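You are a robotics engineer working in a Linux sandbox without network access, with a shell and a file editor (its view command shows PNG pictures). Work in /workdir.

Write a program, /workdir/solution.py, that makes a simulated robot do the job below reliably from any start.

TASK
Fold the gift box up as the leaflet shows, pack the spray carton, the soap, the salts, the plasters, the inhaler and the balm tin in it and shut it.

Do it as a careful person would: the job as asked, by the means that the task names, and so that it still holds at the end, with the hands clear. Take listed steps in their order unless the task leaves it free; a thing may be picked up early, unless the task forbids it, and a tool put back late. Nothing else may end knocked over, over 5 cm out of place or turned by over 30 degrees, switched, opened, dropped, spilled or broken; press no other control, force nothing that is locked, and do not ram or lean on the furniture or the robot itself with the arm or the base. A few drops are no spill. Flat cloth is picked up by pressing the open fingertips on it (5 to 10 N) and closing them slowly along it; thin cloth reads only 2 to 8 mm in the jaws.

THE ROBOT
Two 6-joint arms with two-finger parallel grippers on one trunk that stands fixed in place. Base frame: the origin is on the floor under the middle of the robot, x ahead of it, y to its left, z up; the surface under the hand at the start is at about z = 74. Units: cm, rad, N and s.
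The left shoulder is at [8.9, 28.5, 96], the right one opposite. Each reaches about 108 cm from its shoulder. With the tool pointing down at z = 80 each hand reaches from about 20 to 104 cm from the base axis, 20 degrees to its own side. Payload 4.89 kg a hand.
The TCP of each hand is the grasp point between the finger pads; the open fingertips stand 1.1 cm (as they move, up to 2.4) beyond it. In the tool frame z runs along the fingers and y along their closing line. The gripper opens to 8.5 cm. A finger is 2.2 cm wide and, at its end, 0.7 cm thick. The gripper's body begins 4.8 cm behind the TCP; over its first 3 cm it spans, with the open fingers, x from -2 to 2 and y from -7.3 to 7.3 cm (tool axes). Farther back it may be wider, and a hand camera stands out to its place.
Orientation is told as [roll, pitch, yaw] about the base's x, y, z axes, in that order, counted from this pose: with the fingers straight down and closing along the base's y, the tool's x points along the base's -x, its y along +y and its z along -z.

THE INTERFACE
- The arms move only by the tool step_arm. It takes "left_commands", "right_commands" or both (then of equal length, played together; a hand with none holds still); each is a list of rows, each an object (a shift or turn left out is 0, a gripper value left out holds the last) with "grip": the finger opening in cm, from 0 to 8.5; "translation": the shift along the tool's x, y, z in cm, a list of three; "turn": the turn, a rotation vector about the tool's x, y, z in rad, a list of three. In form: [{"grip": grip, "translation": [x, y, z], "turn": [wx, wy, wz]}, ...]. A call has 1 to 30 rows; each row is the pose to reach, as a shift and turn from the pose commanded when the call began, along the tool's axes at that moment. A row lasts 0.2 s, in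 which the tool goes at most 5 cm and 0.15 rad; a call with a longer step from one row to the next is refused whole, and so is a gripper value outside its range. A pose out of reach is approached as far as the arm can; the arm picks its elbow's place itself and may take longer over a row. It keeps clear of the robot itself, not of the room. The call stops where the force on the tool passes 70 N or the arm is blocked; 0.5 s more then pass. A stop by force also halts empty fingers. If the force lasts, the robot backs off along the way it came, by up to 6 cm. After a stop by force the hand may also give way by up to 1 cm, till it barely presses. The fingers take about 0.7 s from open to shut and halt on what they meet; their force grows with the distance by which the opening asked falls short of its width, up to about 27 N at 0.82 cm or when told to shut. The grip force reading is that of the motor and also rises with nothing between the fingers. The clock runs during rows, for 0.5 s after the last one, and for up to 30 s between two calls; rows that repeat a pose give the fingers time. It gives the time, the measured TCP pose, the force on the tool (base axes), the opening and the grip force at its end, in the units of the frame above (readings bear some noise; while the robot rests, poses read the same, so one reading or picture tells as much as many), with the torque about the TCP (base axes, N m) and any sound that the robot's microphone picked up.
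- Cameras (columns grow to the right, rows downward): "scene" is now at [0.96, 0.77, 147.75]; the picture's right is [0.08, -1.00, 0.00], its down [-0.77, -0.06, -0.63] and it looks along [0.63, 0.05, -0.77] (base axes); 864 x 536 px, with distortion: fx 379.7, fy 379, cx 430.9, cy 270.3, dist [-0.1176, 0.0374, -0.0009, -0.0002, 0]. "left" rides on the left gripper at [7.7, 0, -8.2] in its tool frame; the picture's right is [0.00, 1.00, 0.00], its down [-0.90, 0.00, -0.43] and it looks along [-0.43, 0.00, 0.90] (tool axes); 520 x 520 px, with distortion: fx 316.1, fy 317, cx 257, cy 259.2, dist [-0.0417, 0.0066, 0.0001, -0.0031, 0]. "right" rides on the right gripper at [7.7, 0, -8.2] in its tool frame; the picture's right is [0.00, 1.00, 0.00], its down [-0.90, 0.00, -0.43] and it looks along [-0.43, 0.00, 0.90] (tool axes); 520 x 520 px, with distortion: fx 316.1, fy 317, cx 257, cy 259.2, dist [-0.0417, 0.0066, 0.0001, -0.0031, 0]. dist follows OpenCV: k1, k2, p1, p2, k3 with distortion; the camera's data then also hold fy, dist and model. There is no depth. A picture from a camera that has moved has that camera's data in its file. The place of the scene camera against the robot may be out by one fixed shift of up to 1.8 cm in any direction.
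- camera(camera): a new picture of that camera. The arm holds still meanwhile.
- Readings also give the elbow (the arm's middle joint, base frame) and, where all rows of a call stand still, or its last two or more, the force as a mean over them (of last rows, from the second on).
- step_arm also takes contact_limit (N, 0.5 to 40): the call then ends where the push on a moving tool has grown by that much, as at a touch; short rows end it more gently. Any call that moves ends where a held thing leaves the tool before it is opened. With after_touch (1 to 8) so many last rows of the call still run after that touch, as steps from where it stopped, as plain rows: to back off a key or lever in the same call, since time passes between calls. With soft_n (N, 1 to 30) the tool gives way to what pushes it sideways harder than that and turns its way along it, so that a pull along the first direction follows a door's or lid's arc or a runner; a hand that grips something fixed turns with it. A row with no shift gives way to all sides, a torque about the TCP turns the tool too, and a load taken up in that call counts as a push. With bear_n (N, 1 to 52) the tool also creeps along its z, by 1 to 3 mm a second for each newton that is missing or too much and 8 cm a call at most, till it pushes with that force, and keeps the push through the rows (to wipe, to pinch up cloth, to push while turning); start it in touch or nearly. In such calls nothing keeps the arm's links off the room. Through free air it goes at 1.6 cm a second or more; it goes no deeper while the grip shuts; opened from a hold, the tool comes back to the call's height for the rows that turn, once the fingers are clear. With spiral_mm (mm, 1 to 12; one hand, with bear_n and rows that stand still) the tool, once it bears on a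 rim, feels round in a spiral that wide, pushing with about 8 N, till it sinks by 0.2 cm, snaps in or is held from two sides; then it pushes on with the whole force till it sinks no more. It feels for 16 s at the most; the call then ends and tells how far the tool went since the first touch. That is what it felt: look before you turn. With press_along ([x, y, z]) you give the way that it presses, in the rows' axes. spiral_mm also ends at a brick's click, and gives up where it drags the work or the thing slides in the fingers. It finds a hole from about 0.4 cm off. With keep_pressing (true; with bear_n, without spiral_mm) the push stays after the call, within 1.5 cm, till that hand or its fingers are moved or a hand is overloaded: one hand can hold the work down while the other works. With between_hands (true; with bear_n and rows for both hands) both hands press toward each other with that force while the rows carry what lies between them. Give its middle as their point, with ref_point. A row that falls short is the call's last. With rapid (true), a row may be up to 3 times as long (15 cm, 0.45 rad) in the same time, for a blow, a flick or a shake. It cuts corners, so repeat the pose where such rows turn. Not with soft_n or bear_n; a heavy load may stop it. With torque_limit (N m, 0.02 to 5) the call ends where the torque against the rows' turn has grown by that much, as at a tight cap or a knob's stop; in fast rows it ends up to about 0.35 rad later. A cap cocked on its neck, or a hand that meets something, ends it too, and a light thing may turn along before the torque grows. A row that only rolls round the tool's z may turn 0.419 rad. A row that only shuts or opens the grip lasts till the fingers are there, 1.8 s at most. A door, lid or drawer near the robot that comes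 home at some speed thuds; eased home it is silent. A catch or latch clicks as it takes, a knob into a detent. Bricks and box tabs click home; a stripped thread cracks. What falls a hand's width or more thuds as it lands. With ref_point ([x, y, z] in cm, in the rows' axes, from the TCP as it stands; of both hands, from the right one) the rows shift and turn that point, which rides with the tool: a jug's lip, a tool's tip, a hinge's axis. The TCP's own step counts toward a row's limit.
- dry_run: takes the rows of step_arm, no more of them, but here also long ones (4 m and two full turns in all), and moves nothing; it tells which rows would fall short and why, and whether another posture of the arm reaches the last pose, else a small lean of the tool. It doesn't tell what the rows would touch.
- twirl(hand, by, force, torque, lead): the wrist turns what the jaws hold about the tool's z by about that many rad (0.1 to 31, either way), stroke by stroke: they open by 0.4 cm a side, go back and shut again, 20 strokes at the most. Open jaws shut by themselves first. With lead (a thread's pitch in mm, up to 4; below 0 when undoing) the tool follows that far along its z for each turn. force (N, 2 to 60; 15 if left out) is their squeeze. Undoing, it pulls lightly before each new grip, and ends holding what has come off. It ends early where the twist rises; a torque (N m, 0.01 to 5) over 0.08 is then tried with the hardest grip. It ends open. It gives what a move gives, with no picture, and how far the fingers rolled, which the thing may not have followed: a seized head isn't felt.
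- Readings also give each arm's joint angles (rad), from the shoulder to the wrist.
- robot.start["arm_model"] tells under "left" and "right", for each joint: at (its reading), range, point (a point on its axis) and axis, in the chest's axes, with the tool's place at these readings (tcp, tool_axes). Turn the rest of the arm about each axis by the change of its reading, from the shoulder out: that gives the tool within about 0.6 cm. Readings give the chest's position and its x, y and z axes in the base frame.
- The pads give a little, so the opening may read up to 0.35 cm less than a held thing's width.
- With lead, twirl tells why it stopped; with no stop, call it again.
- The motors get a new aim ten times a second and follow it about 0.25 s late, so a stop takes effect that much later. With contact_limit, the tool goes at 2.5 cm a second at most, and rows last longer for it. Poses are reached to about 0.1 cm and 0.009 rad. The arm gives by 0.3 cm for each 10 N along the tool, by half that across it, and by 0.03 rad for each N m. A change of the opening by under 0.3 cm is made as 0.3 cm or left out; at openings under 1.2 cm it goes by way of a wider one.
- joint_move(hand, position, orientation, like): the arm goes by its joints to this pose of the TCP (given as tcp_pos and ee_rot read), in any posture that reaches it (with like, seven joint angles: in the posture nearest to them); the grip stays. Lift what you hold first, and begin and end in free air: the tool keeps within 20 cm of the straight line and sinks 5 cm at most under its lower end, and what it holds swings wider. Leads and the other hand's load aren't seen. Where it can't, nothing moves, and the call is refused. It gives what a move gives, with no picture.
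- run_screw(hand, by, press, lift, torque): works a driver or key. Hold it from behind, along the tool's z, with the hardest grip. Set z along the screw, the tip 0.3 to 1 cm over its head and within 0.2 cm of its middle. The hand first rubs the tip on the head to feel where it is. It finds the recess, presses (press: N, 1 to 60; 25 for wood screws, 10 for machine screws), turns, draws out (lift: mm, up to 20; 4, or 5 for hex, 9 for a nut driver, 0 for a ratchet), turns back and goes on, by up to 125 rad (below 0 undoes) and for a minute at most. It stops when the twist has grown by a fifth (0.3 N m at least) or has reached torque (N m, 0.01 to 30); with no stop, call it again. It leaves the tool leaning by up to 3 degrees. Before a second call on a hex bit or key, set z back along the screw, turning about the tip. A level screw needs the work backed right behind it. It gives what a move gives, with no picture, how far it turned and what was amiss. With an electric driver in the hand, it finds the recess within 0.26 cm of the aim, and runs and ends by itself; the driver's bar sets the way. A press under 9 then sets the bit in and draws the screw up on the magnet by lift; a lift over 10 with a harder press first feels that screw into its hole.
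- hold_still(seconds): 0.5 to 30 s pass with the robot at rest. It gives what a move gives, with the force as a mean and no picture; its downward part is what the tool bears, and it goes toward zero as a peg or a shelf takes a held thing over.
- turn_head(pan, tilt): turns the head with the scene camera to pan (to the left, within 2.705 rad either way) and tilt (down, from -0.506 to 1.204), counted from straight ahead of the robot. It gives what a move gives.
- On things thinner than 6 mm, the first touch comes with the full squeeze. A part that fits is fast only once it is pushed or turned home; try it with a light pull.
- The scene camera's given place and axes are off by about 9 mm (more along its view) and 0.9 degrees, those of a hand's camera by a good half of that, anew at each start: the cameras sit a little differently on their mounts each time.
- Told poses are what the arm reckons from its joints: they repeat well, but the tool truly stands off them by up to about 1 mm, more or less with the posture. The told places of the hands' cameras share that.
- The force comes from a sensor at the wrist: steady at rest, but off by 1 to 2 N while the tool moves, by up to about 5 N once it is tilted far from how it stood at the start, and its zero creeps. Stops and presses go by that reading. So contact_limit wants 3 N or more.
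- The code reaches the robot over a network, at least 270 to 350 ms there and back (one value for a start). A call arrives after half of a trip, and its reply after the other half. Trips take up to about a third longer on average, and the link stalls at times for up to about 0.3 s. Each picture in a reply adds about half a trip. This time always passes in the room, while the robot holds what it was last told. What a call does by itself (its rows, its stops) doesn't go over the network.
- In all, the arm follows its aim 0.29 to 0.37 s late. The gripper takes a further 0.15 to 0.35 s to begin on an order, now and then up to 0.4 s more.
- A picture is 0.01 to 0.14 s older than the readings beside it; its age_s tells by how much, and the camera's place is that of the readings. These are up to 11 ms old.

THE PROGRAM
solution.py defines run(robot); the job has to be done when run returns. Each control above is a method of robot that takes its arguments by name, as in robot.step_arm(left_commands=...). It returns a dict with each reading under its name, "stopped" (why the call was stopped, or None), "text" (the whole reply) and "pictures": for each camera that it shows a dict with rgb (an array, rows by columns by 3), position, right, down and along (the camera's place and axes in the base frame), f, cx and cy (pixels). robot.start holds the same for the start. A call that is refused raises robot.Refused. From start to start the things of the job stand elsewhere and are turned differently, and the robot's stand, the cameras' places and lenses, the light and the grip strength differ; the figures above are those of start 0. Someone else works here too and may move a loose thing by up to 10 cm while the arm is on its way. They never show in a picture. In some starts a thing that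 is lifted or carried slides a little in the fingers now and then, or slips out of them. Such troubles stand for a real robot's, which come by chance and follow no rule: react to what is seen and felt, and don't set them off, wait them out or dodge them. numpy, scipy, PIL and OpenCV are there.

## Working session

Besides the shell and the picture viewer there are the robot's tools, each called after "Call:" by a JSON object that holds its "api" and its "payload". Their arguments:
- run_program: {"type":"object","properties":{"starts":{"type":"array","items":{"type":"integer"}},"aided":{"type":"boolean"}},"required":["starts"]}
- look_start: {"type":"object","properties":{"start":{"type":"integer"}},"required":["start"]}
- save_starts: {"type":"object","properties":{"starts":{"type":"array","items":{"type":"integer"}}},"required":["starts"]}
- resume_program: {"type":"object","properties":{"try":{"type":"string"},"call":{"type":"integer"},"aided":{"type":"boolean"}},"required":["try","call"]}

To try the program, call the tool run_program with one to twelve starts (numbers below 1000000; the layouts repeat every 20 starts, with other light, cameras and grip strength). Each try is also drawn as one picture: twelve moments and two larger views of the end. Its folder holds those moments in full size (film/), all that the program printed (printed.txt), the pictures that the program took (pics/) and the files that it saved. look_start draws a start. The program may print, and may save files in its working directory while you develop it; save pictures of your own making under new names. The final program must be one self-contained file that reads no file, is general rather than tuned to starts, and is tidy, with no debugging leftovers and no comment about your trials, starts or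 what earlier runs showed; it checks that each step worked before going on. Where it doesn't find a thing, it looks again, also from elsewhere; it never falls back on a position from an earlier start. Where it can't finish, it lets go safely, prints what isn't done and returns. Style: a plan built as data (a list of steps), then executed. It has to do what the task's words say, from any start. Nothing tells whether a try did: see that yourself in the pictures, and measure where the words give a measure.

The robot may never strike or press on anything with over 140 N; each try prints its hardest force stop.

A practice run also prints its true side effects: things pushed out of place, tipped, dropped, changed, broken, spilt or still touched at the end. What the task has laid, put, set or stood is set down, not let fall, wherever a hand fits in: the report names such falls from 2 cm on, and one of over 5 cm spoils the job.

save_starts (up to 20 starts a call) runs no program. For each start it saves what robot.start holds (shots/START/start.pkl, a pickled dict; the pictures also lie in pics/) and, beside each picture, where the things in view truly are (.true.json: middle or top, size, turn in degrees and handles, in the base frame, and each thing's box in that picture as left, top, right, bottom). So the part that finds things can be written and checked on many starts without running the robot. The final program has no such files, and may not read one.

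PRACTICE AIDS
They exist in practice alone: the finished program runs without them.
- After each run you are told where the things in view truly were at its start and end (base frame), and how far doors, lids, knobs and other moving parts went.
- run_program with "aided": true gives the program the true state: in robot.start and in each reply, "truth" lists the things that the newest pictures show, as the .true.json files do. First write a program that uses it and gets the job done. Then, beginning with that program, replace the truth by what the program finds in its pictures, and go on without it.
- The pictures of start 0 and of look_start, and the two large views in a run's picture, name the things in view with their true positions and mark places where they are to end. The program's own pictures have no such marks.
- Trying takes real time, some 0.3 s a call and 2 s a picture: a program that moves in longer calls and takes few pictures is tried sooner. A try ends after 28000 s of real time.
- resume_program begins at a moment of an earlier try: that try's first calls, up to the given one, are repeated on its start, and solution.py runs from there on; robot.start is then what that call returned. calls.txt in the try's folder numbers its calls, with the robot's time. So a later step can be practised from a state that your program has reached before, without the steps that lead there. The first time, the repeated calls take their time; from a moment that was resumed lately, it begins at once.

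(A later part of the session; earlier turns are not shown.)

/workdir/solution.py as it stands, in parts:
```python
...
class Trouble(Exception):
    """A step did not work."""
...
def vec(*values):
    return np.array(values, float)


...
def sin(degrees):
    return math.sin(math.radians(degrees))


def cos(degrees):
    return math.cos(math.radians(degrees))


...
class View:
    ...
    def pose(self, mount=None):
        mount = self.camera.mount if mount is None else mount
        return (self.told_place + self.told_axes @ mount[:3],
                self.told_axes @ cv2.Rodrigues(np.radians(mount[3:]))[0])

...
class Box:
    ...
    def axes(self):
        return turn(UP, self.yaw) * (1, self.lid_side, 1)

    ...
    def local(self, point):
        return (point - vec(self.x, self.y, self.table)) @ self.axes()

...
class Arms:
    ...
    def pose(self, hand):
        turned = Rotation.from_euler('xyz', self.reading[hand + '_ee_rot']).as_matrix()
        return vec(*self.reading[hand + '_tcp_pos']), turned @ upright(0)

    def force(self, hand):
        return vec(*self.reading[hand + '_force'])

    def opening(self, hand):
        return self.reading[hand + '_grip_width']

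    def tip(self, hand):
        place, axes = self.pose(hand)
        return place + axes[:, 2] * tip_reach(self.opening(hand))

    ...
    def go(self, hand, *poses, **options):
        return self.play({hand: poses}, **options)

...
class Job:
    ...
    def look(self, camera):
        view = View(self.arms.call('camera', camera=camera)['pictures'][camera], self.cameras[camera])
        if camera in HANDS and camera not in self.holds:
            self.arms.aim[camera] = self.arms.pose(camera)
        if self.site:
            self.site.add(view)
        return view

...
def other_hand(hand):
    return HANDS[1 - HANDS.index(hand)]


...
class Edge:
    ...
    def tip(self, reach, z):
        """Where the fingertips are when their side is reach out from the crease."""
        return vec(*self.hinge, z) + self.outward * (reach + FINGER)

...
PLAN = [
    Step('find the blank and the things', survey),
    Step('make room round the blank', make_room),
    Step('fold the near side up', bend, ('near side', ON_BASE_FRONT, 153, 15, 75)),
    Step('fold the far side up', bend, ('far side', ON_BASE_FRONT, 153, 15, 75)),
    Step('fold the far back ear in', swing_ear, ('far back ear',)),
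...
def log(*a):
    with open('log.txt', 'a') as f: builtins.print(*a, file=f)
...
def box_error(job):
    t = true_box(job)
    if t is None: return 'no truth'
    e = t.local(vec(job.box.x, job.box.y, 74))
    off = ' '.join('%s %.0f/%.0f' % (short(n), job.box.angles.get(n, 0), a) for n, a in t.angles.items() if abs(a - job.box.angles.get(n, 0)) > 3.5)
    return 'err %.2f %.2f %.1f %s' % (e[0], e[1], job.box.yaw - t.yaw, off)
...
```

Call:
{"api": "run_program", "payload": {"starts": [0,1,2,3,4,5], "aided": true}}

```text
start 0: the program ran to its end; ended at 940 s after 384 calls; force stops 0; side effects: none; picture: runs/042_start0/film.png
truly, at the start (base frame, cm): gift box middle [54.3, 14.7, 74.1], turned -172.0 degrees; spray carton middle [39.7, 43.0, 75.6], turned 90.0 degrees; gift box inside top [54.3, 14.5, 74.3], turned -172.0 degrees; soap middle [82.0, 25.3, 75.0], turned -8.0 degrees; salts middle [50.3, -37.2, 75.1], turned -161.0 degrees; plasters middle [45.7, -17.8, 74.8], turned 130.0 degrees; inhaler middle [60.1, -35.5, 75.1], turned -140.0 degrees; balm tin middle [73.9, 22.7, 74.9], turned 73.0 degrees; box leaflet middle [81.9, -7.6, 87.3], turned -88.0 degrees; gift box lid flap middle [57.8, -12.3, 74.1], turned to 0.0 degrees (shut 90.0, open 0.0); gift box left front ear middle [64.9, 25.9, 74.1], turned to -0.0 degrees (shut 90.0, open 0.0); gift box lid middle [56.7, -3.8, 74.1], turned to 0.0 degrees (shut 90.0, open 0.0); gift box inner wall middle [52.3, 29.6, 74.1], turned to 0.0 degrees (shut 90.0, open 0.0); gift box left lid wing middle [67.7, -2.6, 74.1], turned to 0.0 degrees (shut 90.0, open 0.0); gift box wall top middle [52.6, 26.9, 74.1], turned to -0.0 degrees (shut 90.0, open 0.0); wooden tray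 middle [55.0, 61.8, 75.5], turned -90.0 degrees
truly, at the end (base frame, cm): gift box middle [53.9, 14.5, 74.1], turned -172.0 degrees; gift box inside top [53.9, 14.3, 74.3], turned -172.0 degrees; wooden tray middle [55.0, 61.8, 75.5], turned -90.0 degrees; gift box wall top middle [52.9, 21.2, 79.0], turned to 83.0 degrees (shut 90.0, open 0.0); gift box right back ear middle [48.0, 6.7, 76.6], turned to 89.7 degrees (shut 90.0, open 0.0); gift box front wall middle [52.8, 21.6, 76.6], turned to 89.5 degrees (shut 90.0, open 0.0); gift box inner wall middle [52.9, 20.9, 76.7], turned to 97.5 degrees (shut 90.0, open 0.0); gift box back wall middle [54.9, 7.3, 76.6], turned to 87.5 degrees (shut 90.0, open 0.0); gift box right front ear middle [46.2, 20.2, 76.6], turned to 89.6 degrees (shut 90.0, open 0.0); gift box lid flap middle [53.0, 20.5, 76.4], turned to 83.3 degrees (shut 90.0, open 0.0); yellow sample bottle middle [45.6, -50.0, 77.5], turned -105.0 degrees; purple sample bottle middle [56.6, -49.0, 77.5], turned -78.0 degrees; box leaflet middle [81.9, -7.6, 87.3], turned -88.0 degrees; gift box right lid wing middle [44.9, 12.6, 76.9], turned to 92.0 degrees (shut 90.0, open 0.0); gift box lid middle [54.0, 13.8, 78.7], turned to 94.8 degrees (shut 90.0, open 0.0); gift box right side middle [44.3, 13.0, 76.6], turned to 89.6 degrees (shut 90.0, open 0.0)
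truly, parts that move: gift box lid flap turns from 90 (shut) to 0 (open) degrees: 0 at the start, 0 to 99.9 on the way, 83.3 at the end; gift box left front ear turns from 90 (shut) to 0 (open) degrees: -0 at the start, -19.4 to 146.3 on the way, 89.6 at the end; gift box lid turns from 90 (shut) to 0 (open) degrees: 0 at the start, -0.2 to 94.8 on the way, 94.8 at the end; gift box inner wall turns from 90 (shut) to 0 (open) degrees: 0 at the start, 0 to 107.9 on the way, 97.5 at the end; gift box left lid wing turns from 90 (shut) to 0 (open) degrees: 0 at the start, 0 to 169.7 on the way, 92.4 at the end; gift box wall top turns from 90 (shut) to 0 (open) degrees: -0 at the start, -0 to 98.1 on the way, 83 at the end; gift box front wall turns from 90 (shut) to 0 (open) degrees: -0 at the start, -0.2 to 90.7 on the way, 89.5 at the end; gift box right lid wing turns from 90 (shut) to 0 (open) degrees: 0 at the start, 0 to 168.7 on the way, 92 at the end
fold the near wing in: the near wing has sprung back too far

start 1: the program ran to its end; ended at 56 s after 33 calls; force stops 0; side effects: none; picture: runs/042_start1/film.png
truly, at the start (base frame, cm): gift box middle [59.9, -1.2, 74.1], turned -163.0 degrees; spray carton middle [58.0, 36.4, 75.6], turned -109.0 degrees; gift box inside top [59.9, -1.3, 74.3], turned -163.0 degrees; soap middle [87.4, 26.8, 75.0], turned -142.0 degrees; salts middle [48.0, -22.1, 75.1], turned 57.0 degrees; plasters middle [83.4, -31.8, 74.8], turned -126.0 degrees; inhaler middle [59.5, -36.6, 75.1], turned 45.0 degrees; balm tin middle [91.9, 35.0, 74.9], turned -91.0 degrees; gift box lid middle [65.3, -19.0, 74.1], turned to -0.0 degrees (shut 90.0, open 0.0); gift box right lid wing middle [54.9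, -22.5, 74.1], turned to 0.0 degrees (shut 90.0, open 0.0); gift box back wall middle [62.7, -10.3, 74.1], turned to -0.0 degrees (shut 90.0, open 0.0); gift box lid flap middle [67.9, -27.2, 74.1], turned to 0.0 degrees (shut 90.0, open 0.0); gift box inner wall middle [55.5, 13.2, 74.1], turned to -0.0 degrees (shut 90.0, open 0.0); gift box right back ear middle [51.2, -13.8, 74.1], turned to 0.0 degrees (shut 90.0, open 0.0); gift box wall top middle [56.3, 10.6, 74.1], turned to -0.0 degrees (shut 90.0, open 0.0); gift box front wall middle [57.1, 8.0, 74.1], turned to -0.0 degrees (shut 90.0, open 0.0)
truly, at the end (base frame, cm): gift box middle [59.9, -1.2, 74.1], turned -163.0 degrees; spray carton middle [58.0, 36.4, 75.6], turned -109.0 degrees; gift box inside top [59.9, -1.3, 74.3], turned -163.0 degrees; soap middle [87.4, 26.8, 75.0], turned -142.0 degrees; salts middle [48.0, -22.1, 75.1], turned 57.0 degrees; plasters middle [83.4, -31.8, 74.8], turned -126.0 degrees; inhaler middle [59.5, -36.6, 75.1], turned 45.0 degrees; balm tin middle [91.9, 35.0, 74.9], turned -91.0 degrees; gift box lid middle [65.3, -19.0, 74.1], turned to -0.0 degrees (shut 90.0, open 0.0); gift box front wall middle [57.1, 8.0, 74.2], turned to 0.0 degrees (shut 90.0, open 0.0); gift box lid flap middle [67.9, -27.2, 74.1], turned to -0.0 degrees (shut 90.0, open 0.0); gift box left lid wing middle [76.0, -16.0, 74.1], turned to 0.0 degrees (shut 90.0, open 0.0); gift box wall top middle [56.3, 10.6, 74.2], turned to -0.0 degrees (shut 90.0, open 0.0); gift box back wall middle [62.7, -10.3, 74.1], turned to 0.0 degrees (shut 90.0, open 0.0); gift box inner wall middle [55.5, 13.2, 74.2], turned to -0.0 degrees (shut 90.0, open 0.0); gift box left side middle [71.4, 2.4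, 74.1], turned to 0.0 degrees (shut 90.0, open 0.0)
truly, parts that move: gift box lid turns from 90 (shut) to 0 (open) degrees: -0 at the start, -0 to -0 on the way, -0 at the end; gift box right lid wing turns from 90 (shut) to 0 (open) degrees: 0 at the start, 0 to 0 on the way, 0 at the end; gift box back wall turns from 90 (shut) to 0 (open) degrees: -0 at the start, -0 to -0 on the way, 0 at the end; gift box lid flap turns from 90 (shut) to 0 (open) degrees: 0 at the start, 0 to 0 on the way, -0 at the end; gift box inner wall turns from 90 (shut) to 0 (open) degrees: -0 at the start, -0 to -0 on the way, -0 at the end; gift box right back ear turns from 90 (shut) to 0 (open) degrees: 0 at the start, 0 to 0 on the way, 0 at the end; gift box wall top turns from 90 (shut) to 0 (open) degrees: -0 at the start, -0 to -0 on the way, -0 at the end; gift box front wall turns from 90 (shut) to 0 (open) degrees: -0 at the start, -0 to -0 on the way, 0 at the end
make room round the blank: there is no room round the blank
make room round the blank: there is no room round the blank
make room round the blank: there is no room round the blank
make room round the blank: there is no room round the blank
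Not done: make room round the blank; fold the near side up; fold the far side up; fold the far back ear in; fold the near back ear in; fold the near front ear in; fold the far front ear in; square the far side; square the near side; raise the front wall; roll the inner wall over; click the tabs home; fold the far wing in; fold the near wing in; fold the flap in; raise the back wall and the lid; pack the soap; pack the balm tin; pack the inhaler; pack the plasters; pack the salts; pack the spray carton; shut the lid

start 2: the program ran to its end; ended at 935 s after 404 calls; force stops 3, the hardest at 70 N; side effects: none; picture: runs/042_start2/film.png
truly, at the start (base frame, cm): gift box middle [46.7, -12.5, 74.1], turned 8.0 degrees; spray carton middle [40.3, 25.5, 75.6], turned -11.0 degrees; gift box inside top [46.7, -12.4, 74.3], turned 8.0 degrees; soap middle [39.4, 40.3, 75.0], turned -84.0 degrees; salts middle [61.8, 2.2, 75.1], turned 83.0 degrees; plasters middle [42.9, -36.3, 74.8], turned 16.0 degrees; inhaler middle [60.0, -40.9, 75.1], turned 116.0 degrees; balm tin middle [58.0, 33.3, 74.9], turned -60.0 degrees; gift box right front ear middle [60.0, -20.6, 74.1], turned to -0.0 degrees (shut 90.0, open 0.0); gift box inner wall middle [48.7, -27.4, 74.1], turned to 0.0 degrees (shut 90.0, open 0.0); gift box wall top middle [48.4, -24.8, 74.1], turned to -0.0 degrees (shut 90.0, open 0.0); gift box lid flap middle [43.1, 14.4, 74.1], turned to 0.0 degrees (shut 90.0, open 0.0); gift box right side middle [58.7, -10.9, 74.1], turned to 0.0 degrees (shut 90.0, open 0.0); gift box front wall middle [48.0, -22.0, 74.1], turned to -0.0 degrees (shut 90.0, open 0.0); gift box right lid wing middle [55.1, 7.7, 74.1], turned to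 0.0 degrees (shut 90.0, open 0.0); box leaflet middle [75.8, -1.5, 87.3], turned -88.0 degrees
truly, at the end (base frame, cm): gift box middle [47.8, -12.4, 74.1], turned 7.0 degrees; spray carton middle [40.3, 25.5, 75.6], turned -11.0 degrees; gift box inside top [47.8, -12.2, 74.3], turned 7.0 degrees; soap middle [47.0, -12.9, 75.3], turned 7.0 degrees; salts middle [61.8, 2.2, 75.1], turned 83.0 degrees; plasters middle [58.4, -41.7, 74.8], turned 0.0 degrees; inhaler middle [46.1, -16.6, 75.4], turned -173.0 degrees; balm tin middle [42.1, -13.5, 75.2], turned -53.0 degrees; purple sample bottle middle [51.6, -49.0, 77.5], turned -78.0 degrees; gift box lid flap middle [45.3, 8.9, 87.2], turned to 52.4 degrees (shut 90.0, open 0.0); green sample bottle middle [57.6, -58.0, 77.5], turned -96.0 degrees; yellow sample bottle middle [40.6, -50.0, 77.5], turned -105.0 degrees; red sample bottle middle [45.6, -57.0, 77.5], turned -87.0 degrees; gift box lid middle [45.9, 3.7, 81.2], turned to 0.3 degrees (shut 90.0, open 0.0); gift box left lid wing middle [37.0, 1.8, 82.8], turned to 92.3 degrees (shut 90.0, open 0.0); gift box wall top middle [48.6, -19.2, 79.0], turned to 81.1 degrees (shut 90.0, open 0.0)
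truly, parts that move: gift box right front ear turns from 90 (shut) to 0 (open) degrees: -0 at the start, -17.7 to 146 on the way, 89.6 at the end; gift box inner wall turns from 90 (shut) to 0 (open) degrees: 0 at the start, 0 to 110.3 on the way, 98 at the end; gift box wall top turns from 90 (shut) to 0 (open) degrees: -0 at the start, -0 to 98.2 on the way, 81.1 at the end; gift box lid flap turns from 90 (shut) to 0 (open) degrees: 0 at the start, 0 to 98.3 on the way, 52.4 at the end; gift box right side turns from 90 (shut) to 0 (open) degrees: 0 at the start, 0 to 142.4 on the way, 88.8 at the end; gift box front wall turns from 90 (shut) to 0 (open) degrees: -0 at the start, -0.1 to 90.7 on the way, 89.5 at the end; gift box right lid wing turns from 90 (shut) to 0 (open) degrees: 0 at the start, 0 to 168.9 on the way, 92 at the end; gift box lid turns from 90 (shut) to 0 (open) degrees: 0 at the start, -0.2 to 10.5 on the way, 0.3 at the end
fold the near wing in: stopped in row 5 (left hand): the force on the tool passed its limit at 70 N (the readings are from after the stop); the commanded pose is now the measured one
fold the flap in: stopped in row 4 (left hand): the force on the tool passed its limit at 70 N (the readings are from after the stop); the commanded pose is now the measured one
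fold the flap in: stopped in row 3 (left hand): the force on the tool passed its limit at 70 N (the readings are from after the stop); the commanded pose is now the measured one
pack the inhaler: the fingers have not closed on the inhaler
pack the plasters: the plasters has slid in the fingers
pack the plasters: the plasters has slid in the fingers
pack the plasters: the plasters has slid in the fingers
pack the plasters: the plasters has slid in the fingers
Not done: pack the plasters; pack the salts; pack the spray carton; shut the lid

start 3: the program ran to its end; ended at 629 s after 263 calls; force stops 4, the hardest at 70 N; side effects: none; picture: runs/042_start3/film.png
truly, at the start (base frame, cm): gift box middle [51.9, -7.5, 74.1], turned 11.0 degrees; spray carton middle [49.6, 38.5, 75.6], turned 45.0 degrees; gift box inside top [51.9, -7.3, 74.3], turned 11.0 degrees; soap middle [61.7, 22.3, 75.0], turned -53.0 degrees; salts middle [58.3, -38.6, 75.1], turned 76.0 degrees; plasters middle [72.2, -27.5, 74.8], turned -103.0 degrees; inhaler middle [51.6, -34.2, 75.1], turned -84.0 degrees; balm tin middle [65.1, 14.6, 74.9], turned 8.0 degrees; purple sample bottle middle [56.6, -49.0, 77.5], turned -78.0 degrees; gift box inner wall middle [54.8, -22.2, 74.1], turned to 0.0 degrees (shut 90.0, open 0.0); yellow sample bottle middle [45.6, -50.0, 77.5], turned -105.0 degrees; gift box wall top middle [54.3, -19.6, 74.1], turned to -0.0 degrees (shut 90.0, open 0.0); green sample bottle middle [62.6, -58.0, 77.5], turned -96.0 degrees; gift box right lid wing middle [59.0, 13.2, 74.1], turned to 0.0 degrees (shut 90.0, open 0.0); red sample bottle middle [50.6, -57.0, 77.5], turned -87.0 degrees; gift box front wall middle [53.7, -16.9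, 74.1], turned to -0.0 degrees (shut 90.0, open 0.0)
truly, at the end (base frame, cm): gift box middle [52.9, -7.4, 74.2], turned 10.0 degrees; spray carton middle [49.6, 38.5, 75.6], turned 45.0 degrees; gift box inside top [52.9, -7.2, 74.3], turned 10.0 degrees; soap middle [61.7, 22.3, 75.0], turned -53.0 degrees; salts middle [58.3, -38.6, 75.1], turned 76.0 degrees; plasters middle [72.2, -27.5, 74.8], turned -103.0 degrees; inhaler middle [51.6, -34.2, 75.1], turned -84.0 degrees; gift box lid middle [49.6, 10.9, 74.2], turned to 0.0 degrees (shut 90.0, open 0.0); gift box back wall middle [51.2, 2.0, 74.2], turned to -0.0 degrees (shut 90.0, open 0.0); gift box left lid wing middle [38.7, 9.2, 74.4], turned to 9.5 degrees (shut 90.0, open 0.0); gift box right lid wing middle [58.5, 12.9, 76.0], turned to 93.1 degrees (shut 90.0, open 0.0); gift box left back ear middle [44.8, -1.8, 76.6], turned to 87.7 degrees (shut 90.0, open 0.0); gift box right back ear middle [58.5, 0.8, 76.6], turned to 85.5 degrees (shut 90.0, open 0.0); gift box lid flap middle [48.0, 19.4, 74.2], turned to 0.2 degrees (shut 90.0, open 0.0); gift box left side middle [43.4, -9.1, 76.6], turned to 88.8 degrees (shut 90.0, open 0.0); gift box right side middle [62.5, -5.6, 76.6], turned to 88.8 degrees (shut 90.0, open 0.0)
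truly, parts that move: gift box inner wall turns from 90 (shut) to 0 (open) degrees: 0 at the start, 0 to 110.8 on the way, 98.1 at the end; gift box wall top turns from 90 (shut) to 0 (open) degrees: -0 at the start, -0 to 98.1 on the way, 81 at the end; gift box right lid wing turns from 90 (shut) to 0 (open) degrees: 0 at the start, 0 to 170.7 on the way, 93.1 at the end; gift box front wall turns from 90 (shut) to 0 (open) degrees: -0 at the start, -0.1 to 90.8 on the way, 89.5 at the end; gift box lid turns from 90 (shut) to 0 (open) degrees: 0 at the start, -0.2 to 0.2 on the way, 0 at the end; gift box back wall turns from 90 (shut) to 0 (open) degrees: -0 at the start, -0.2 to 0.2 on the way, -0 at the end; gift box lid flap turns from 90 (shut) to 0 (open) degrees: 0 at the start, 0 to 0.2 on the way, 0.2 at the end; gift box left lid wing turns from 90 (shut) to 0 (open) degrees: 0 at the start, 0 to 29.8 on the way, 9.5 at the end
raise the front wall: stopped in row 3 (right hand): the force on the tool passed its limit at 70 N (the readings are from after the stop); the commanded pose is now the measured one
fold the near wing in: stopped in row 5 (left hand): the force on the tool passed its limit at 70 N (the readings are from after the stop); the commanded pose is now the measured one
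fold the near wing in: stopped in row 3 (left hand): the force on the tool passed its limit at 70 N (the readings are from after the stop); the commanded pose is now the measured one
fold the near wing in: stopped in row 5 (left hand): the force on the tool passed its limit at 70 N (the readings are from after the stop); the commanded pose is now the measured one
fold the near wing in: the near wing has sprung back too far
Not done: fold the near wing in; fold the flap in; raise the back wall and the lid; pack the soap; pack the balm tin; pack the inhaler; pack the plasters; pack the salts; pack the spray carton; shut the lid

start 4: the program ran to its end; ended at 968 s after 403 calls; force stops 0; side effects: none; picture: runs/042_start4/film.png
truly, at the start (base frame, cm): gift box middle [57.6, 3.4, 74.1], turned 147.0 degrees; spray carton middle [83.0, 22.7, 75.6], turned 41.0 degrees; gift box inside top [57.5, 3.3, 74.3], turned 147.0 degrees; soap middle [55.5, 27.2, 75.0], turned 142.0 degrees; salts middle [55.3, -32.1, 75.1], turned 104.0 degrees; plasters middle [74.8, -33.7, 74.8], turned 4.0 degrees; inhaler middle [85.9, -34.1, 75.1], turned -51.0 degrees; balm tin middle [69.7, 29.7, 74.9], turned 76.0 degrees; gift box right front ear middle [52.8, 18.2, 74.1], turned to -0.0 degrees (shut 90.0, open 0.0); gift box right side middle [47.5, 10.0, 74.1], turned to 0.0 degrees (shut 90.0, open 0.0); gift box front wall middle [62.8, 11.5, 74.1], turned to -0.0 degrees (shut 90.0, open 0.0); gift box wall top middle [64.3, 13.8, 74.1], turned to -0.0 degrees (shut 90.0, open 0.0); gift box inner wall middle [65.8, 16.0, 74.1], turned to -0.0 degrees (shut 90.0, open 0.0); gift box right back ear middle [42.3, 2.0, 74.1], turned to 0.0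 degrees (shut 90.0, open 0.0); gift box left lid wing middle [56.6, -18.4, 74.1], turned to 0.0 degrees (shut 90.0, open 0.0); gift box lid flap middle [42.9, -19.5, 74.1], turned to 0.0 degrees (shut 90.0, open 0.0)
truly, at the end (base frame, cm): gift box inside top [58.0, 3.0, 74.3], turned 149.0 degrees; yellow sample bottle middle [50.6, -55.0, 77.5], turned -105.0 degrees; wooden tray middle [60.0, 56.8, 75.5], turned -90.0 degrees; gift box right front ear middle [55.9, 12.5, 76.6], turned to 89.6 degrees (shut 90.0, open 0.0); purple sample bottle middle [61.6, -54.0, 77.5], turned -78.0 degrees; gift box wall top middle [61.7, 9.0, 79.0], turned to 80.3 degrees (shut 90.0, open 0.0); gift box back wall middle [54.4, -3.0, 76.6], turned to 88.5 degrees (shut 90.0, open 0.0); gift box right side middle [49.9, 8.2, 76.6], turned to 89.6 degrees (shut 90.0, open 0.0); gift box right lid wing middle [50.1, 7.6, 76.8], turned to 91.9 degrees (shut 90.0, open 0.0); gift box front wall middle [61.9, 9.3, 76.6], turned to 89.5 degrees (shut 90.0, open 0.0); gift box inner wall middle [61.5, 8.7, 76.7], turned to 98.8 degrees (shut 90.0, open 0.0); gift box lid flap middle [61.3, 8.3, 76.3], turned to 85.5 degrees (shut 90.0, open 0.0); red sample bottle middle [55.6, -62.0, 77.5], turned -87.0 degrees; gift box left lid wing middle [65.7, -1.9, 76.8], turned to 91.9 degrees (shut 90.0, open 0.0); gift box left side middle [66.4, -1.9, 76.6], turned to 89.6 degrees (shut 90.0, open 0.0); gift box lid middle [57.8, 2.6, 78.6], turned to 94.3 degrees (shut 90.0, open 0.0)
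truly, parts that move: gift box right front ear turns from 90 (shut) to 0 (open) degrees: -0 at the start, -18.6 to 145.7 on the way, 89.6 at the end; gift box right side turns from 90 (shut) to 0 (open) degrees: 0 at the start, 0 to 142.7 on the way, 89.6 at the end; gift box front wall turns from 90 (shut) to 0 (open) degrees: -0 at the start, -0.1 to 90.7 on the way, 89.5 at the end; gift box wall top turns from 90 (shut) to 0 (open) degrees: -0 at the start, -0 to 98.1 on the way, 80.3 at the end; gift box inner wall turns from 90 (shut) to 0 (open) degrees: -0 at the start, -0 to 102.5 on the way, 98.8 at the end; gift box right back ear turns from 90 (shut) to 0 (open) degrees: 0 at the start, -18.5 to 142.7 on the way, 84.9 at the end; gift box left lid wing turns from 90 (shut) to 0 (open) degrees: 0 at the start, 0 to 168.1 on the way, 91.9 at the end; gift box lid flap turns from 90 (shut) to 0 (open) degrees: 0 at the start, 0 to 100.9 on the way, 85.5 at the end
find the blank and the things: the views of the blank do not agree
find the blank and the things: the views of the blank do not agree

start 5: the program ran to its end; ended at 864 s after 391 calls; force stops 1, the hardest at 70 N; side effects: none; picture: runs/042_start5/film.png
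truly, at the start (base frame, cm): gift box middle [64.8, -3.0, 74.1], turned 170.0 degrees; spray carton middle [57.2, 33.1, 75.6], turned 106.0 degrees; gift box inside top [64.8, -3.2, 74.3], turned 170.0 degrees; soap middle [56.9, 23.4, 75.0], turned -94.0 degrees; salts middle [44.5, -30.9, 75.1], turned 113.0 degrees; plasters middle [61.5, -39.5, 74.8], turned 21.0 degrees; inhaler middle [46.9, -39.6, 75.1], turned 39.0 degrees; balm tin middle [81.8, 23.7, 74.9], turned -6.0 degrees; gift box lid flap middle [60.2, -29.9, 74.1], turned to 0.0 degrees (shut 90.0, open 0.0); gift box right front ear middle [54.6, 8.6, 74.1], turned to -0.0 degrees (shut 90.0, open 0.0); gift box inner wall middle [67.3, 11.8, 74.1], turned to -0.0 degrees (shut 90.0, open 0.0); gift box lid middle [61.6, -21.4, 74.1], turned to -0.0 degrees (shut 90.0, open 0.0); gift box left lid wing middle [72.4, -23.5, 74.1], turned to 0.0 degrees (shut 90.0, open 0.0); purple sample bottle middle [61.6, -59.0, 77.5], turned -78.0 degrees; gift box wall top middle [66.9, 9.1, 74.1], turned to -0.0 degrees (shut 90.0, open 0.0); gift box front wall middle [66.4, 6.4, 74.1], turned to -0.0 degrees (shut 90.0, open 0.0)
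truly, at the end (base frame, cm): gift box middle [70.5, 23.6, 74.1], turned 172.0 degrees; spray carton middle [57.2, 33.1, 75.6], turned 106.0 degrees; gift box inside top [70.5, 23.5, 74.3], turned 172.0 degrees; soap middle [69.1, 22.5, 75.3], turned 171.0 degrees; salts middle [44.5, -30.9, 75.1], turned 113.0 degrees; plasters middle [61.5, -39.5, 74.8], turned 21.0 degrees; inhaler middle [48.1, -43.1, 75.1], turned 90.0 degrees; balm tin middle [63.9, 23.6, 75.2], turned -16.0 degrees; yellow sample bottle middle [50.6, -60.0, 77.5], turned -105.0 degrees; purple sample bottle middle [61.6, -59.0, 77.5], turned -78.0 degrees; gift box right front ear middle [64.8, 31.4, 76.6], turned to 89.6 degrees (shut 90.0, open 0.0); gift box right side middle [60.9, 25.1, 76.6], turned to 88.8 degrees (shut 90.0, open 0.0); gift box wall top middle [71.5, 30.4, 79.0], turned to 81.0 degrees (shut 90.0, open 0.0); gift box inner wall middle [71.4, 30.0, 76.7], turned to 98.0 degrees (shut 90.0, open 0.0); gift box front wall middle [71.5, 30.7, 76.6], turned to 89.5 degrees (shut 90.0, open 0.0); gift box right back ear middle [62.5, 17.7, 76.6], turned to 85.4 degrees (shut 90.0, open 0.0)
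truly, parts that move: gift box lid flap turns from 90 (shut) to 0 (open) degrees: 0 at the start, 0 to 97 on the way, 52.4 at the end; gift box right front ear turns from 90 (shut) to 0 (open) degrees: -0 at the start, -21.1 to 142.3 on the way, 89.6 at the end; gift box inner wall turns from 90 (shut) to 0 (open) degrees: -0 at the start, -0 to 104.4 on the way, 98 at the end; gift box lid turns from 90 (shut) to 0 (open) degrees: -0 at the start, -0.2 to 10.3 on the way, 0.9 at the end; gift box left lid wing turns from 90 (shut) to 0 (open) degrees: 0 at the start, 0 to 169 on the way, 92.1 at the end; gift box wall top turns from 90 (shut) to 0 (open) degrees: -0 at the start, -0 to 98 on the way, 81 at the end; gift box front wall turns from 90 (shut) to 0 (open) degrees: -0 at the start, -0.1 to 90.8 on the way, 89.5 at the end; gift box left front ear turns from 90 (shut) to 0 (open) degrees: -0 at the start, -16.5 to 147.2 on the way, 89.6 at the end
fold the near wing in: stopped in row 5 (right hand): the force on the tool passed its limit at 70 N (the readings are from after the stop); the commanded pose is now the measured one
pack the inhaler: the inhaler does not go down into its place
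pack the inhaler: the inhaler does not go down into its place
pack the inhaler: the inhaler does not go down into its place
pack the inhaler: the inhaler does not go down into its place
Not done: pack the inhaler; pack the plasters; pack the salts; pack the spray carton; shut the lid
```

```bash
cd /workdir/dev; ./sm 6
```

```text
== 042_start0
  table 74.05 err 0.05 0.03 -0.2  [-0.74 []
  14@187 !! fold the near wing in: the near wing has sprung back too far lift 14/-0 15/-2 21/0 24/8 hold [ 5.68 -6.63 41.2 ]
  14@187 off 204 left 1.9 cm 1.1 deg [ 0.9  3.6 -0.3] [ 0.1  -0.22 -1.91] ["left joints allow a turn about the tool's z of: [3.491, -2.443]"] [0.33 0.48 0.   1.93 2.66 1.11 0.53] 
  angles 84 85 87 85 88 89 85 85 49 93 11 93 52 38 89 91 72 | last 23@358
== 042_start1
  table 73.95 err 0.08 -0.14 0.2  [ 0.73 []
  1@17 !! make room round the blank: there is no room round the blank 
  1@17 !! make room round the blank: there is no room round the blank 
  1@17 !! make room round the blank: there is no room round the blank 
  1@17 !! make room round the blank: there is no room round the blank 
  1@17 !! Not done: make room round the blank; fold the near side up; fold the far side up; fold the far back ear in; fold the near back ear in; fold the near front ear in; fold 
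  angles | last 1@17
== 042_start2
  table 73.95 err 0.07 -0.15 0.2  [ 0.82 []
  14@171 stop 176 stopped in row 5 (left hand): the force on the tool passed its limit at 70 N (the readings 
  14@171 !! fold the near wing in: stopped in row 5 (left hand): the force on the tool passed its limit at 70 N (the readings are from after the stop); the commanded pose is now t 
  15@201 stop 206 stopped in row 4 (left hand): the force on the tool passed its limit at 70 N (the readings 
  15@201 !! fold the flap in: stopped in row 4 (left hand): the force on the tool passed its limit at 70 N (the readings are from after the stop); the commanded pose is now the me 
  15@201 stop 220 stopped in row 3 (left hand): the force on the tool passed its limit at 70 N (the readings 
  15@201 !! fold the flap in: stopped in row 3 (left hand): the force on the tool passed its limit at 70 N (the readings are from after the stop); the commanded pose is now the me 
  19@297 !! pack the inhaler: the fingers have not closed on the inhaler 
  20@324 !! pack the plasters: the plasters has slid in the fingers 
  20@324 !! pack the plasters: the plasters has slid in the fingers 
  20@324 !! pack the plasters: the plasters has slid in the fingers 
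  20@324 !! pack the plasters: the plasters has slid in the fingers 
  20@324 !! Not done: pack the plasters; pack the salts; pack the spray carton; shut the lid 
  angles 85 85 87 86 88 88 85 87 50 92 2 -2 92 0 -1 1 -1 52 37 | last 20@324
== 042_start3
  table 73.99 err -0.05 -0.03 0.1  [-1.2 []
  10@120 stop 125 stopped in row 3 (right hand): the force on the tool passed its limit at 70 N (the reading 
  10@120 !! raise the front wall: stopped in row 3 (right hand): the force on the tool passed its limit at 70 N (the readings are from after the stop); the commanded pose is now t 
  14@201 stop 206 stopped in row 5 (left hand): the force on the tool passed its limit at 70 N (the readings 
  14@201 !! fold the near wing in: stopped in row 5 (left hand): the force on the tool passed its limit at 70 N (the readings are from after the stop); the commanded pose is now t 
  14@201 stop 220 stopped in row 3 (left hand): the force on the tool passed its limit at 70 N (the readings 
  14@201 !! fold the near wing in: stopped in row 3 (left hand): the force on the tool passed its limit at 70 N (the readings are from after the stop); the commanded pose is now t 
  14@201 stop 234 stopped in row 5 (left hand): the force on the tool passed its limit at 70 N (the readings 
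  14@201 !! fold the near wing in: stopped in row 5 (left hand): the force on the tool passed its limit at 70 N (the readings are from after the stop); the commanded pose is now t 
  14@201 !! fold the near wing in: the near wing has sprung back too far lift 13/-0 17/-1 20/1 23/7 hold [ 3.66 -2.13 41.  ]
  14@201 off 262 right 1.8 cm 1.0 deg [-0.1 -0.5  0.4] [-0.04  0.26 -1.79] ["right joints allow a turn about the tool's z of: [2.618, -3.316]", 'stops so far: 4, the hardest at 70 
  14@201 !! Not done: fold the near wing in; fold the flap in; raise the back wall and the lid; pack the soap; pack the balm tin; pack the inhaler; pack the plasters; pack the sal 
  angles 84 87 86 90 88 87 86 85 1 -1 49 93 1 -2 1 -2 2 -2 6 | last 14@201
== 042_start4
  0@0 !! find the blank and the things: the views of the blank do not agree 
  0@0 !! find the blank and the things: the views of the blank do not agree 
  table 74.03 err 0.12 0.02 -0.3  [-1.31 ['inhaler']
  angles 85 85 87 84 88 89 86 84 51 92 92 52 37 90 90 87 | last 23@377
== 042_start5
  table 73.99 err 0.12 0.07 -0.0  [-0.92 []
  14@187 stop 192 stopped in row 5 (right hand): the force on the tool passed its limit at 70 N (the reading 
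  14@187 !! fold the near wing in: stopped in row 5 (right hand): the force on the tool passed its limit at 70 N (the readings are from after the stop); the commanded pose is now  
  19@282 pic 293 LOST 0 142 err -3.58 25.45 -0.8 bw 34/46
  19@282 pic 296 LOST 0 148 err -3.57 25.55 -0.8 bw 34/46 nfe 85/90
  19@282 pic 299 LOST 0 145 err -3.57 25.55 -0.8 bw 34/45 nfe 85/90
  19@282 !! pack the inhaler: the inhaler does not go down into its place 
  19@282 pic 320 LOST 2 134 err -3.53 26.22 -0.2 bw 34/42 nfe 85/90
  19@282 pic 323 LOST 0 136 err -3.53 26.22 -0.2 bw 34/42 nfe 85/90
  19@282 pic 326 LOST 3 131 err -3.43 26.20 -0.2 bw 34/42 nfe 85/90
  19@282 !! pack the inhaler: the inhaler does not go down into its place 
  19@282 pic 347 LOST 3 129 err -3.51 26.32 -0.2 bw 34/42 nfe 85/90
  19@282 pic 350 LOST 1 133 err -3.51 26.32 -0.2 bw 34/42 nfe 85/90
  19@282 pic 353 LOST 3 129 err -3.51 26.32 -0.2 bw 34/42 nfe 85/90
  19@282 !! pack the inhaler: the inhaler does not go down into its place 
  19@282 pic 374 LOST 1 140 err -3.51 26.32 -0.2 bw 34/42 nfe 85/90
  19@282 pic 377 LOST 0 135 err -3.25 26.35 0.3 bw 34/42 nfe 85/90
  19@282 pic 380 LOST 1 132 err -3.25 26.35 0.3 bw 34/42 nfe 85/90
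  19@282 !! pack the inhaler: the inhaler does not go down into its place 
  19@282 !! Not done: pack the inhaler; pack the plasters; pack the salts; pack the spray carton; shut the lid 
  angles 85 85 88 87 86 89 85 85 49 92 1 -2 93 52 37 | last 19@282
```

```bash
cd /workdir/dev; grep -h "lift\|^[0-9]* \(fold\|raise\) the \(near\|far\|flap\|front\)" ../runs/042_start{0,2,3,4,5}/log.txt | grep -v ear | cut -c1-75 | sed 's/: call.*//; s/fold the //' | tr '\n' ' ' | sed 's/ \([0-9]* [a-z]\)/\n\1/g' | cut -c1-260; grep -n -A22 "def lift" fold.py exp.py | cut -c1-210 | head -50
```

```text
 
 lift 12/-1 11/-2 18/2 16/7 hold [ 1.27 -2.06 40.5 ]
3 far side up  
 lift 15/-1 14/-1 13/2 13/5 hold [-0.92 -2.85 40.8 ]
10 raise the front wall  
 lift 18/0 14/1 16/4 15/10 hold [-3.03  4.54 42.3 ]
13 far wing in  
 lift 18/-1 17/-0 17/4 16/8 hold [-6.47 -8.41 41.9 ]  
 lift 14/-0 15/-2 21/0 24/8 hold [ 5.68 -6.63 41.2 ]  
 lift 17/1 16/2 15/4 9/4 hold [ 0.74 -7.06 41.2 ]
15 flap in  
 lift 17/-1 15/-2 17/3 18/9 hold [ 0.73 -7.17 41.1 ]  
 lift 13/-0 13/-2 17/2 14/6 hold [-0.64  0.49 40.1 ]
3 far side up  
 lift 12/-2 14/-2 15/2 13/6 hold [-2.38  0.3  42.  ]
10 raise the front wall  
 lift 18/1 14/1 15/4 14/9 hold [-3.92  2.51 40.8 ]
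13 far wing in  
 lift 17/-1 18/-0 18/3 16/7 hold [-10.73  -2.12  42.5 ]  
 lift hold [-4.44 -1.54  6.4 ]  
 lift 18/-0 18/-2 21/2 25/9 hold [ 1.42 -1.49 41.  ]
15 flap in  
 lift hold [-2.88 -1.37  5.5 ]  
 lift hold [-2.5  -1.62  5.2 ]  
 lift 21/-0 17/-1 20/3 18/7 hold [-10.09  -5.36  41.9 ]  
 lift 11/-0 11/-1 15/1 17/6 hold [-0.58 -1.41 42.8 ]
3 far side up  
 lift 16/-0 13/-2 14/2 12/6 hold [-1.75 -1.2  43.2 ]
10 raise the front wall  
 lift hold [-3.21  1.32  4.1 ]  
 lift 21/0 13/1 16/4 11/7 hold [-7.29  7.19 42.6 ]
13 far wing in  
 lift 24/0 17/0 16/3 12/6 hold [-9.9  -2.95 42.1 ]  
 lift hold [-1.65 -2.23  5.6 ]  
 lift hold [-1.52 -1.03  5.7 ]  
 lift hold [-1.77 -1.29  7.6 ]  
 lift 13/-0 17/-1 20/1 23/7 hold [ 3.66 -2.13 41.  ]  
 lift 13/-1 13/-1 15/2 16/7 hold [-2.05  2.53 41.8 ]
3 far side up  
 lift 13/-1 12/-1 14/3 13/7 hold [-3.36  1.42 41.9 ]
10 raise the front wall  
 lift 19/1 15/1 16/4 14/9 hold [ 0.83  4.68 41.6 ]
13 far wing in  
 lift 16/-0 18/0 17/4 15/8 hold [-13.68   1.14  42.  ]  
 lift 15/-1 20/0 19/4 18/9 hold [ 1.12  1.18 41.8 ]
15 flap in  
 lift 18/0 17/-0 20/3 19/9 hold [ 0.04 -1.44 41.9 ]  
 lift 11/-0 13/-1 18/1 18/6 hold [ 1.14 -1.1  41.3 ]
3 far side up  
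 lift 12/-1 13/-1 14/2 13/6 hold [-0.98 -1.17 42.1 ]
10 raise the front wall  
 lift 15/0 14/0 16/4 11/7 hold [-3.26  3.83 42.1 ]
13 far wing in  
 lift 18/-0 17/0 17/4 16/9 hold [-11.18  -5.48  41.9 ]  
 lift hold [-1.08 -2.36  6.9 ]  
 lift 16/0 17/-1 19/1 23/7 hold [ 4.12 -2.77 40.4 ]
15 flap in  
 lift 18/-0 18/-0 19/3 19/9 hold [ 3.89 -3.18 42.7 ] 
fold.py:38:    def lift(s,h,hinge,out,L,x,push=14,top=42):
fold.py-39-        g,b=s.g,s.b; H=A(*hinge,0); o=A(*out,0)
fold.py-40-        T=lambda r,z,**k: tool(b,H+o*(r+1.1)+Z*z,x=x,**k)
fold.py-41-        p=b.inv(g.cmd[h][0]); zs=max(p[2]-2.4,9)
fold.py-42-        g.go(h,(b.p(p[0],p[1],zs+2.4),None),T(L+0.5,zs,grip=True),T(L+0.5,0.5))
fold.py-43-        f0=force(g,h,b)
fold.py-44-        l=L-push*0.045; a0=0; log=[]
fold.py-45-        way=[*[T(L+0.5,-0.25)]*2,T(L,-0.25),*[T(l,-0.25)]*3]
fold.py-46-        for a1 in (25/L,75/L,(75/L+top)/2,top):
fold.py-47-            g.go(h,*way,*[T(l*cd(a)+0.15*sd(a),l*sd(a)-0.05) for a in np.linspace(a0,a1,4)[1:]]); way=[]
fold.py-48-            f=force(g,h,b)-f0; fr=f@o*cd(a1)+f[2]*sd(a1); log.append((round(L-l,2),round(fr,1),round(f@o*sd(a1)-f[2]*cd(a1),1)))
fold.py-49-            if fr<2: break
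fold.py-50-            l-=np.clip((push-fr)*0.04,-0.3,0.3); a0=a1
fold.py-51-        print('  lifted',log)
fold.py-52-        rel(g,h,b.d(*(o*1.5)),b.d(*(o*(L+0.6-l*cd(a1)))))
fold.py-53-        return fr>2
fold.py-54-    def fold(s,h,hinge,out,L,x,top,r,a0=15):
fold.py-55-        g,b=s.g,s.b; H=A(*hinge,0); o=A(*out,0)
fold.py-56-        T=lambda r,z: tool(b,H+o*(r+1.1)+Z*z,x=x)
fold.py-57-        face=lambda a: T(r*cd(a)+0.15*sd(a),0.15+r*sd(a)-0.15*cd(a))
fold.py-58-        g.go(h,T(L+0.6,0.25))
fold.py-59-        way=[T(L*cd(a)+0.15*sd(a)-0.2,max(0.25,L*sd(a)-(L-r))) for a in range(a0,91,10)]
fold.py-60-        way+=[face(a) for a in np.linspace(95,top,6)] if top>95 else []
```

```bash
cd /workdir/dev; grep -A14 "^14 " ../runs/042_start3/log.txt | cut -c1-130; ./mk dev from=042_start3:14 stop=14; cat >> ../solution.py <<'E'

def lift_edge(job, hand, edge, top):
    arms, box, depth = job.arms, job.box, edge.depth
    arms.go(hand, edge.pose(box, depth + 0.55, 9), edge.pose(box, depth + 0.55, 3.6))
    arms.go(hand, edge.pose(box, depth + 0.55, 0.55), step=0.5, touch=8)
    def rep(t): log(t, box.local(arms.tip(hand)), arms.force(hand) @ box.axes(), vec(*arms.reading[hand+'_torque']) @ box.axes(), 'w %.2f' % arms.opening(hand), 'hold', box.local(arms.tip(other_hand(hand))), arms.force(other_hand(hand)) @ box.axes())
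    rep('start')
    for z in (0.2, 0.05, -0.1, -0.25):
        arms.go(hand, edge.pose(box, depth + 0.55, z)); rep('z %.2f' % z)
    for r in (0.3, 0.1, -0.1, -0.3, -0.5, -0.8):
        arms.go(hand, edge.pose(box, depth + r, -0.25)); rep('r %.2f' % r)
    job.look(hand); job.look('scene'); log(box_error(job))
    reach = depth - 0.8
    for a in (3, 6, 12, 19, 26, 32, 39, 46):
        arms.go(hand, edge.pose(box, reach * cos(a) + 0.15 * sin(a), reach * sin(a) - 0.05)); rep('a %d' % a); job.look('scene'); log(box_error(job))
    raise Trouble('end')
PLAN[14] = replace(PLAN[14], tries=1)
E
```

```text
14 fold the near wing in: call 201 t 498
   pic 203 ok 67 1 err 0.01 -0.06 0.0 
   stop 206 stopped in row 5 (left hand): the force on the tool passed its limit at 70 N (the readings
   lift hold [-1.65 -2.23  5.6 ]
!! fold the near wing in: stopped in row 5 (left hand): the force on the tool passed its limit at 70 N (the readings are from afte
   pic 213 ok 178 13 err -0.14 0.09 0.2  | nw=1
   pic 217 ok 72 1 err 0.02 -0.03 -0.2  | nw=-2
   stop 220 stopped in row 3 (left hand): the force on the tool passed its limit at 70 N (the readings
   lift hold [-1.52 -1.03  5.7 ]
!! fold the near wing in: stopped in row 3 (left hand): the force on the tool passed its limit at 70 N (the readings are from afte
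   pic 227 ok 175 14 err -0.15 0.10 -0.3  | nw=1
   pic 231 ok 77 1 err -0.05 -0.04 -0.2  | nw=-2
   stop 234 stopped in row 5 (left hand): the force on the tool passed its limit at 70 N (the readings
   lift hold [-1.77 -1.29  7.6 ]
!! fold the near wing in: stopped in row 5 (left hand): the force on the tool passed its limit at 70 N (the readings are from afte
042_start3 call 201
```

Call:
{"api": "resume_program", "payload": {"try": "042_start3", "call": 201, "aided": true}}

```text
start 3: the program ran to its end; ended at 539 s after 36 calls; force stops 1, the hardest at 70 N; side effects: none; picture: runs/043_start3/film.png
truly, at the start (base frame, cm): gift box middle [51.9, -7.5, 74.1], turned 11.0 degrees; spray carton middle [49.6, 38.5, 75.6], turned 45.0 degrees; gift box inside top [51.9, -7.3, 74.3], turned 11.0 degrees; soap middle [61.7, 22.3, 75.0], turned -53.0 degrees; salts middle [58.3, -38.6, 75.1], turned 76.0 degrees; plasters middle [72.2, -27.5, 74.8], turned -103.0 degrees; inhaler middle [51.6, -34.2, 75.1], turned -84.0 degrees; balm tin middle [65.1, 14.6, 74.9], turned 8.0 degrees; purple sample bottle middle [56.6, -49.0, 77.5], turned -78.0 degrees; gift box inner wall middle [54.8, -22.2, 74.1], turned to 0.0 degrees (shut 90.0, open 0.0); yellow sample bottle middle [45.6, -50.0, 77.5], turned -105.0 degrees; gift box wall top middle [54.3, -19.6, 74.1], turned to -0.0 degrees (shut 90.0, open 0.0); green sample bottle middle [62.6, -58.0, 77.5], turned -96.0 degrees; gift box right lid wing middle [59.0, 13.2, 74.1], turned to 0.0 degrees (shut 90.0, open 0.0); red sample bottle middle [50.6, -57.0, 77.5], turned -87.0 degrees; gift box front wall middle [53.7, -16.9, 74.1], turned to -0.0 degrees (shut 90.0, open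 0.0)
truly, at the end (base frame, cm): gift box middle [52.8, -7.4, 74.2], turned 10.0 degrees; spray carton middle [49.6, 38.5, 75.6], turned 45.0 degrees; gift box inside top [52.7, -7.3, 74.3], turned 10.0 degrees; soap middle [61.7, 22.3, 75.0], turned -53.0 degrees; salts middle [58.3, -38.6, 75.1], turned 76.0 degrees; plasters middle [72.2, -27.5, 74.8], turned -103.0 degrees; inhaler middle [51.6, -34.2, 75.1], turned -84.0 degrees; gift box lid middle [49.4, 10.9, 74.1], turned to 0.0 degrees (shut 90.0, open 0.0); gift box back wall middle [51.0, 2.0, 74.2], turned to -0.1 degrees (shut 90.0, open 0.0); gift box left lid wing middle [38.6, 9.2, 74.7], turned to 18.5 degrees (shut 90.0, open 0.0); gift box right lid wing middle [58.3, 12.8, 76.0], turned to 93.2 degrees (shut 90.0, open 0.0); gift box left back ear middle [44.6, -1.9, 76.6], turned to 87.8 degrees (shut 90.0, open 0.0); gift box right back ear middle [58.4, 0.7, 76.6], turned to 85.6 degrees (shut 90.0, open 0.0); gift box lid flap middle [47.9, 19.3, 74.2], turned to 0.2 degrees (shut 90.0, open 0.0); gift box left side middle [43.2, -9.2, 76.6], turned to 88.8 degrees (shut 90.0, open 0.0); gift box right side middle [62.3, -5.7, 76.6], turned to 88.8 degrees (shut 90.0, open 0.0)
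truly, parts that move: gift box inner wall turns from 90 (shut) to 0 (open) degrees: 0 at the start, 0 to 110.8 on the way, 98 at the end; gift box wall top turns from 90 (shut) to 0 (open) degrees: -0 at the start, -0 to 98.1 on the way, 81 at the end; gift box right lid wing turns from 90 (shut) to 0 (open) degrees: 0 at the start, 0 to 170.7 on the way, 93.2 at the end; gift box front wall turns from 90 (shut) to 0 (open) degrees: -0 at the start, -0.1 to 90.8 on the way, 89.5 at the end; gift box lid turns from 90 (shut) to 0 (open) degrees: 0 at the start, -0.2 to 0.2 on the way, 0 at the end; gift box back wall turns from 90 (shut) to 0 (open) degrees: -0 at the start, -0.2 to 0.2 on the way, -0.1 at the end; gift box lid flap turns from 90 (shut) to 0 (open) degrees: 0 at the start, 0 to 0.2 on the way, 0.2 at the end; gift box left lid wing turns from 90 (shut) to 0 (open) degrees: 0 at the start, 0 to 33.1 on the way, 18.5 at the end
fold the near wing in: end
Not done: fold the near wing in; fold the flap in; raise the back wall and the lid; pack the soap; pack the balm tin; pack the inhaler; pack the plasters; pack the salts; pack the spray carton; shut the lid
```

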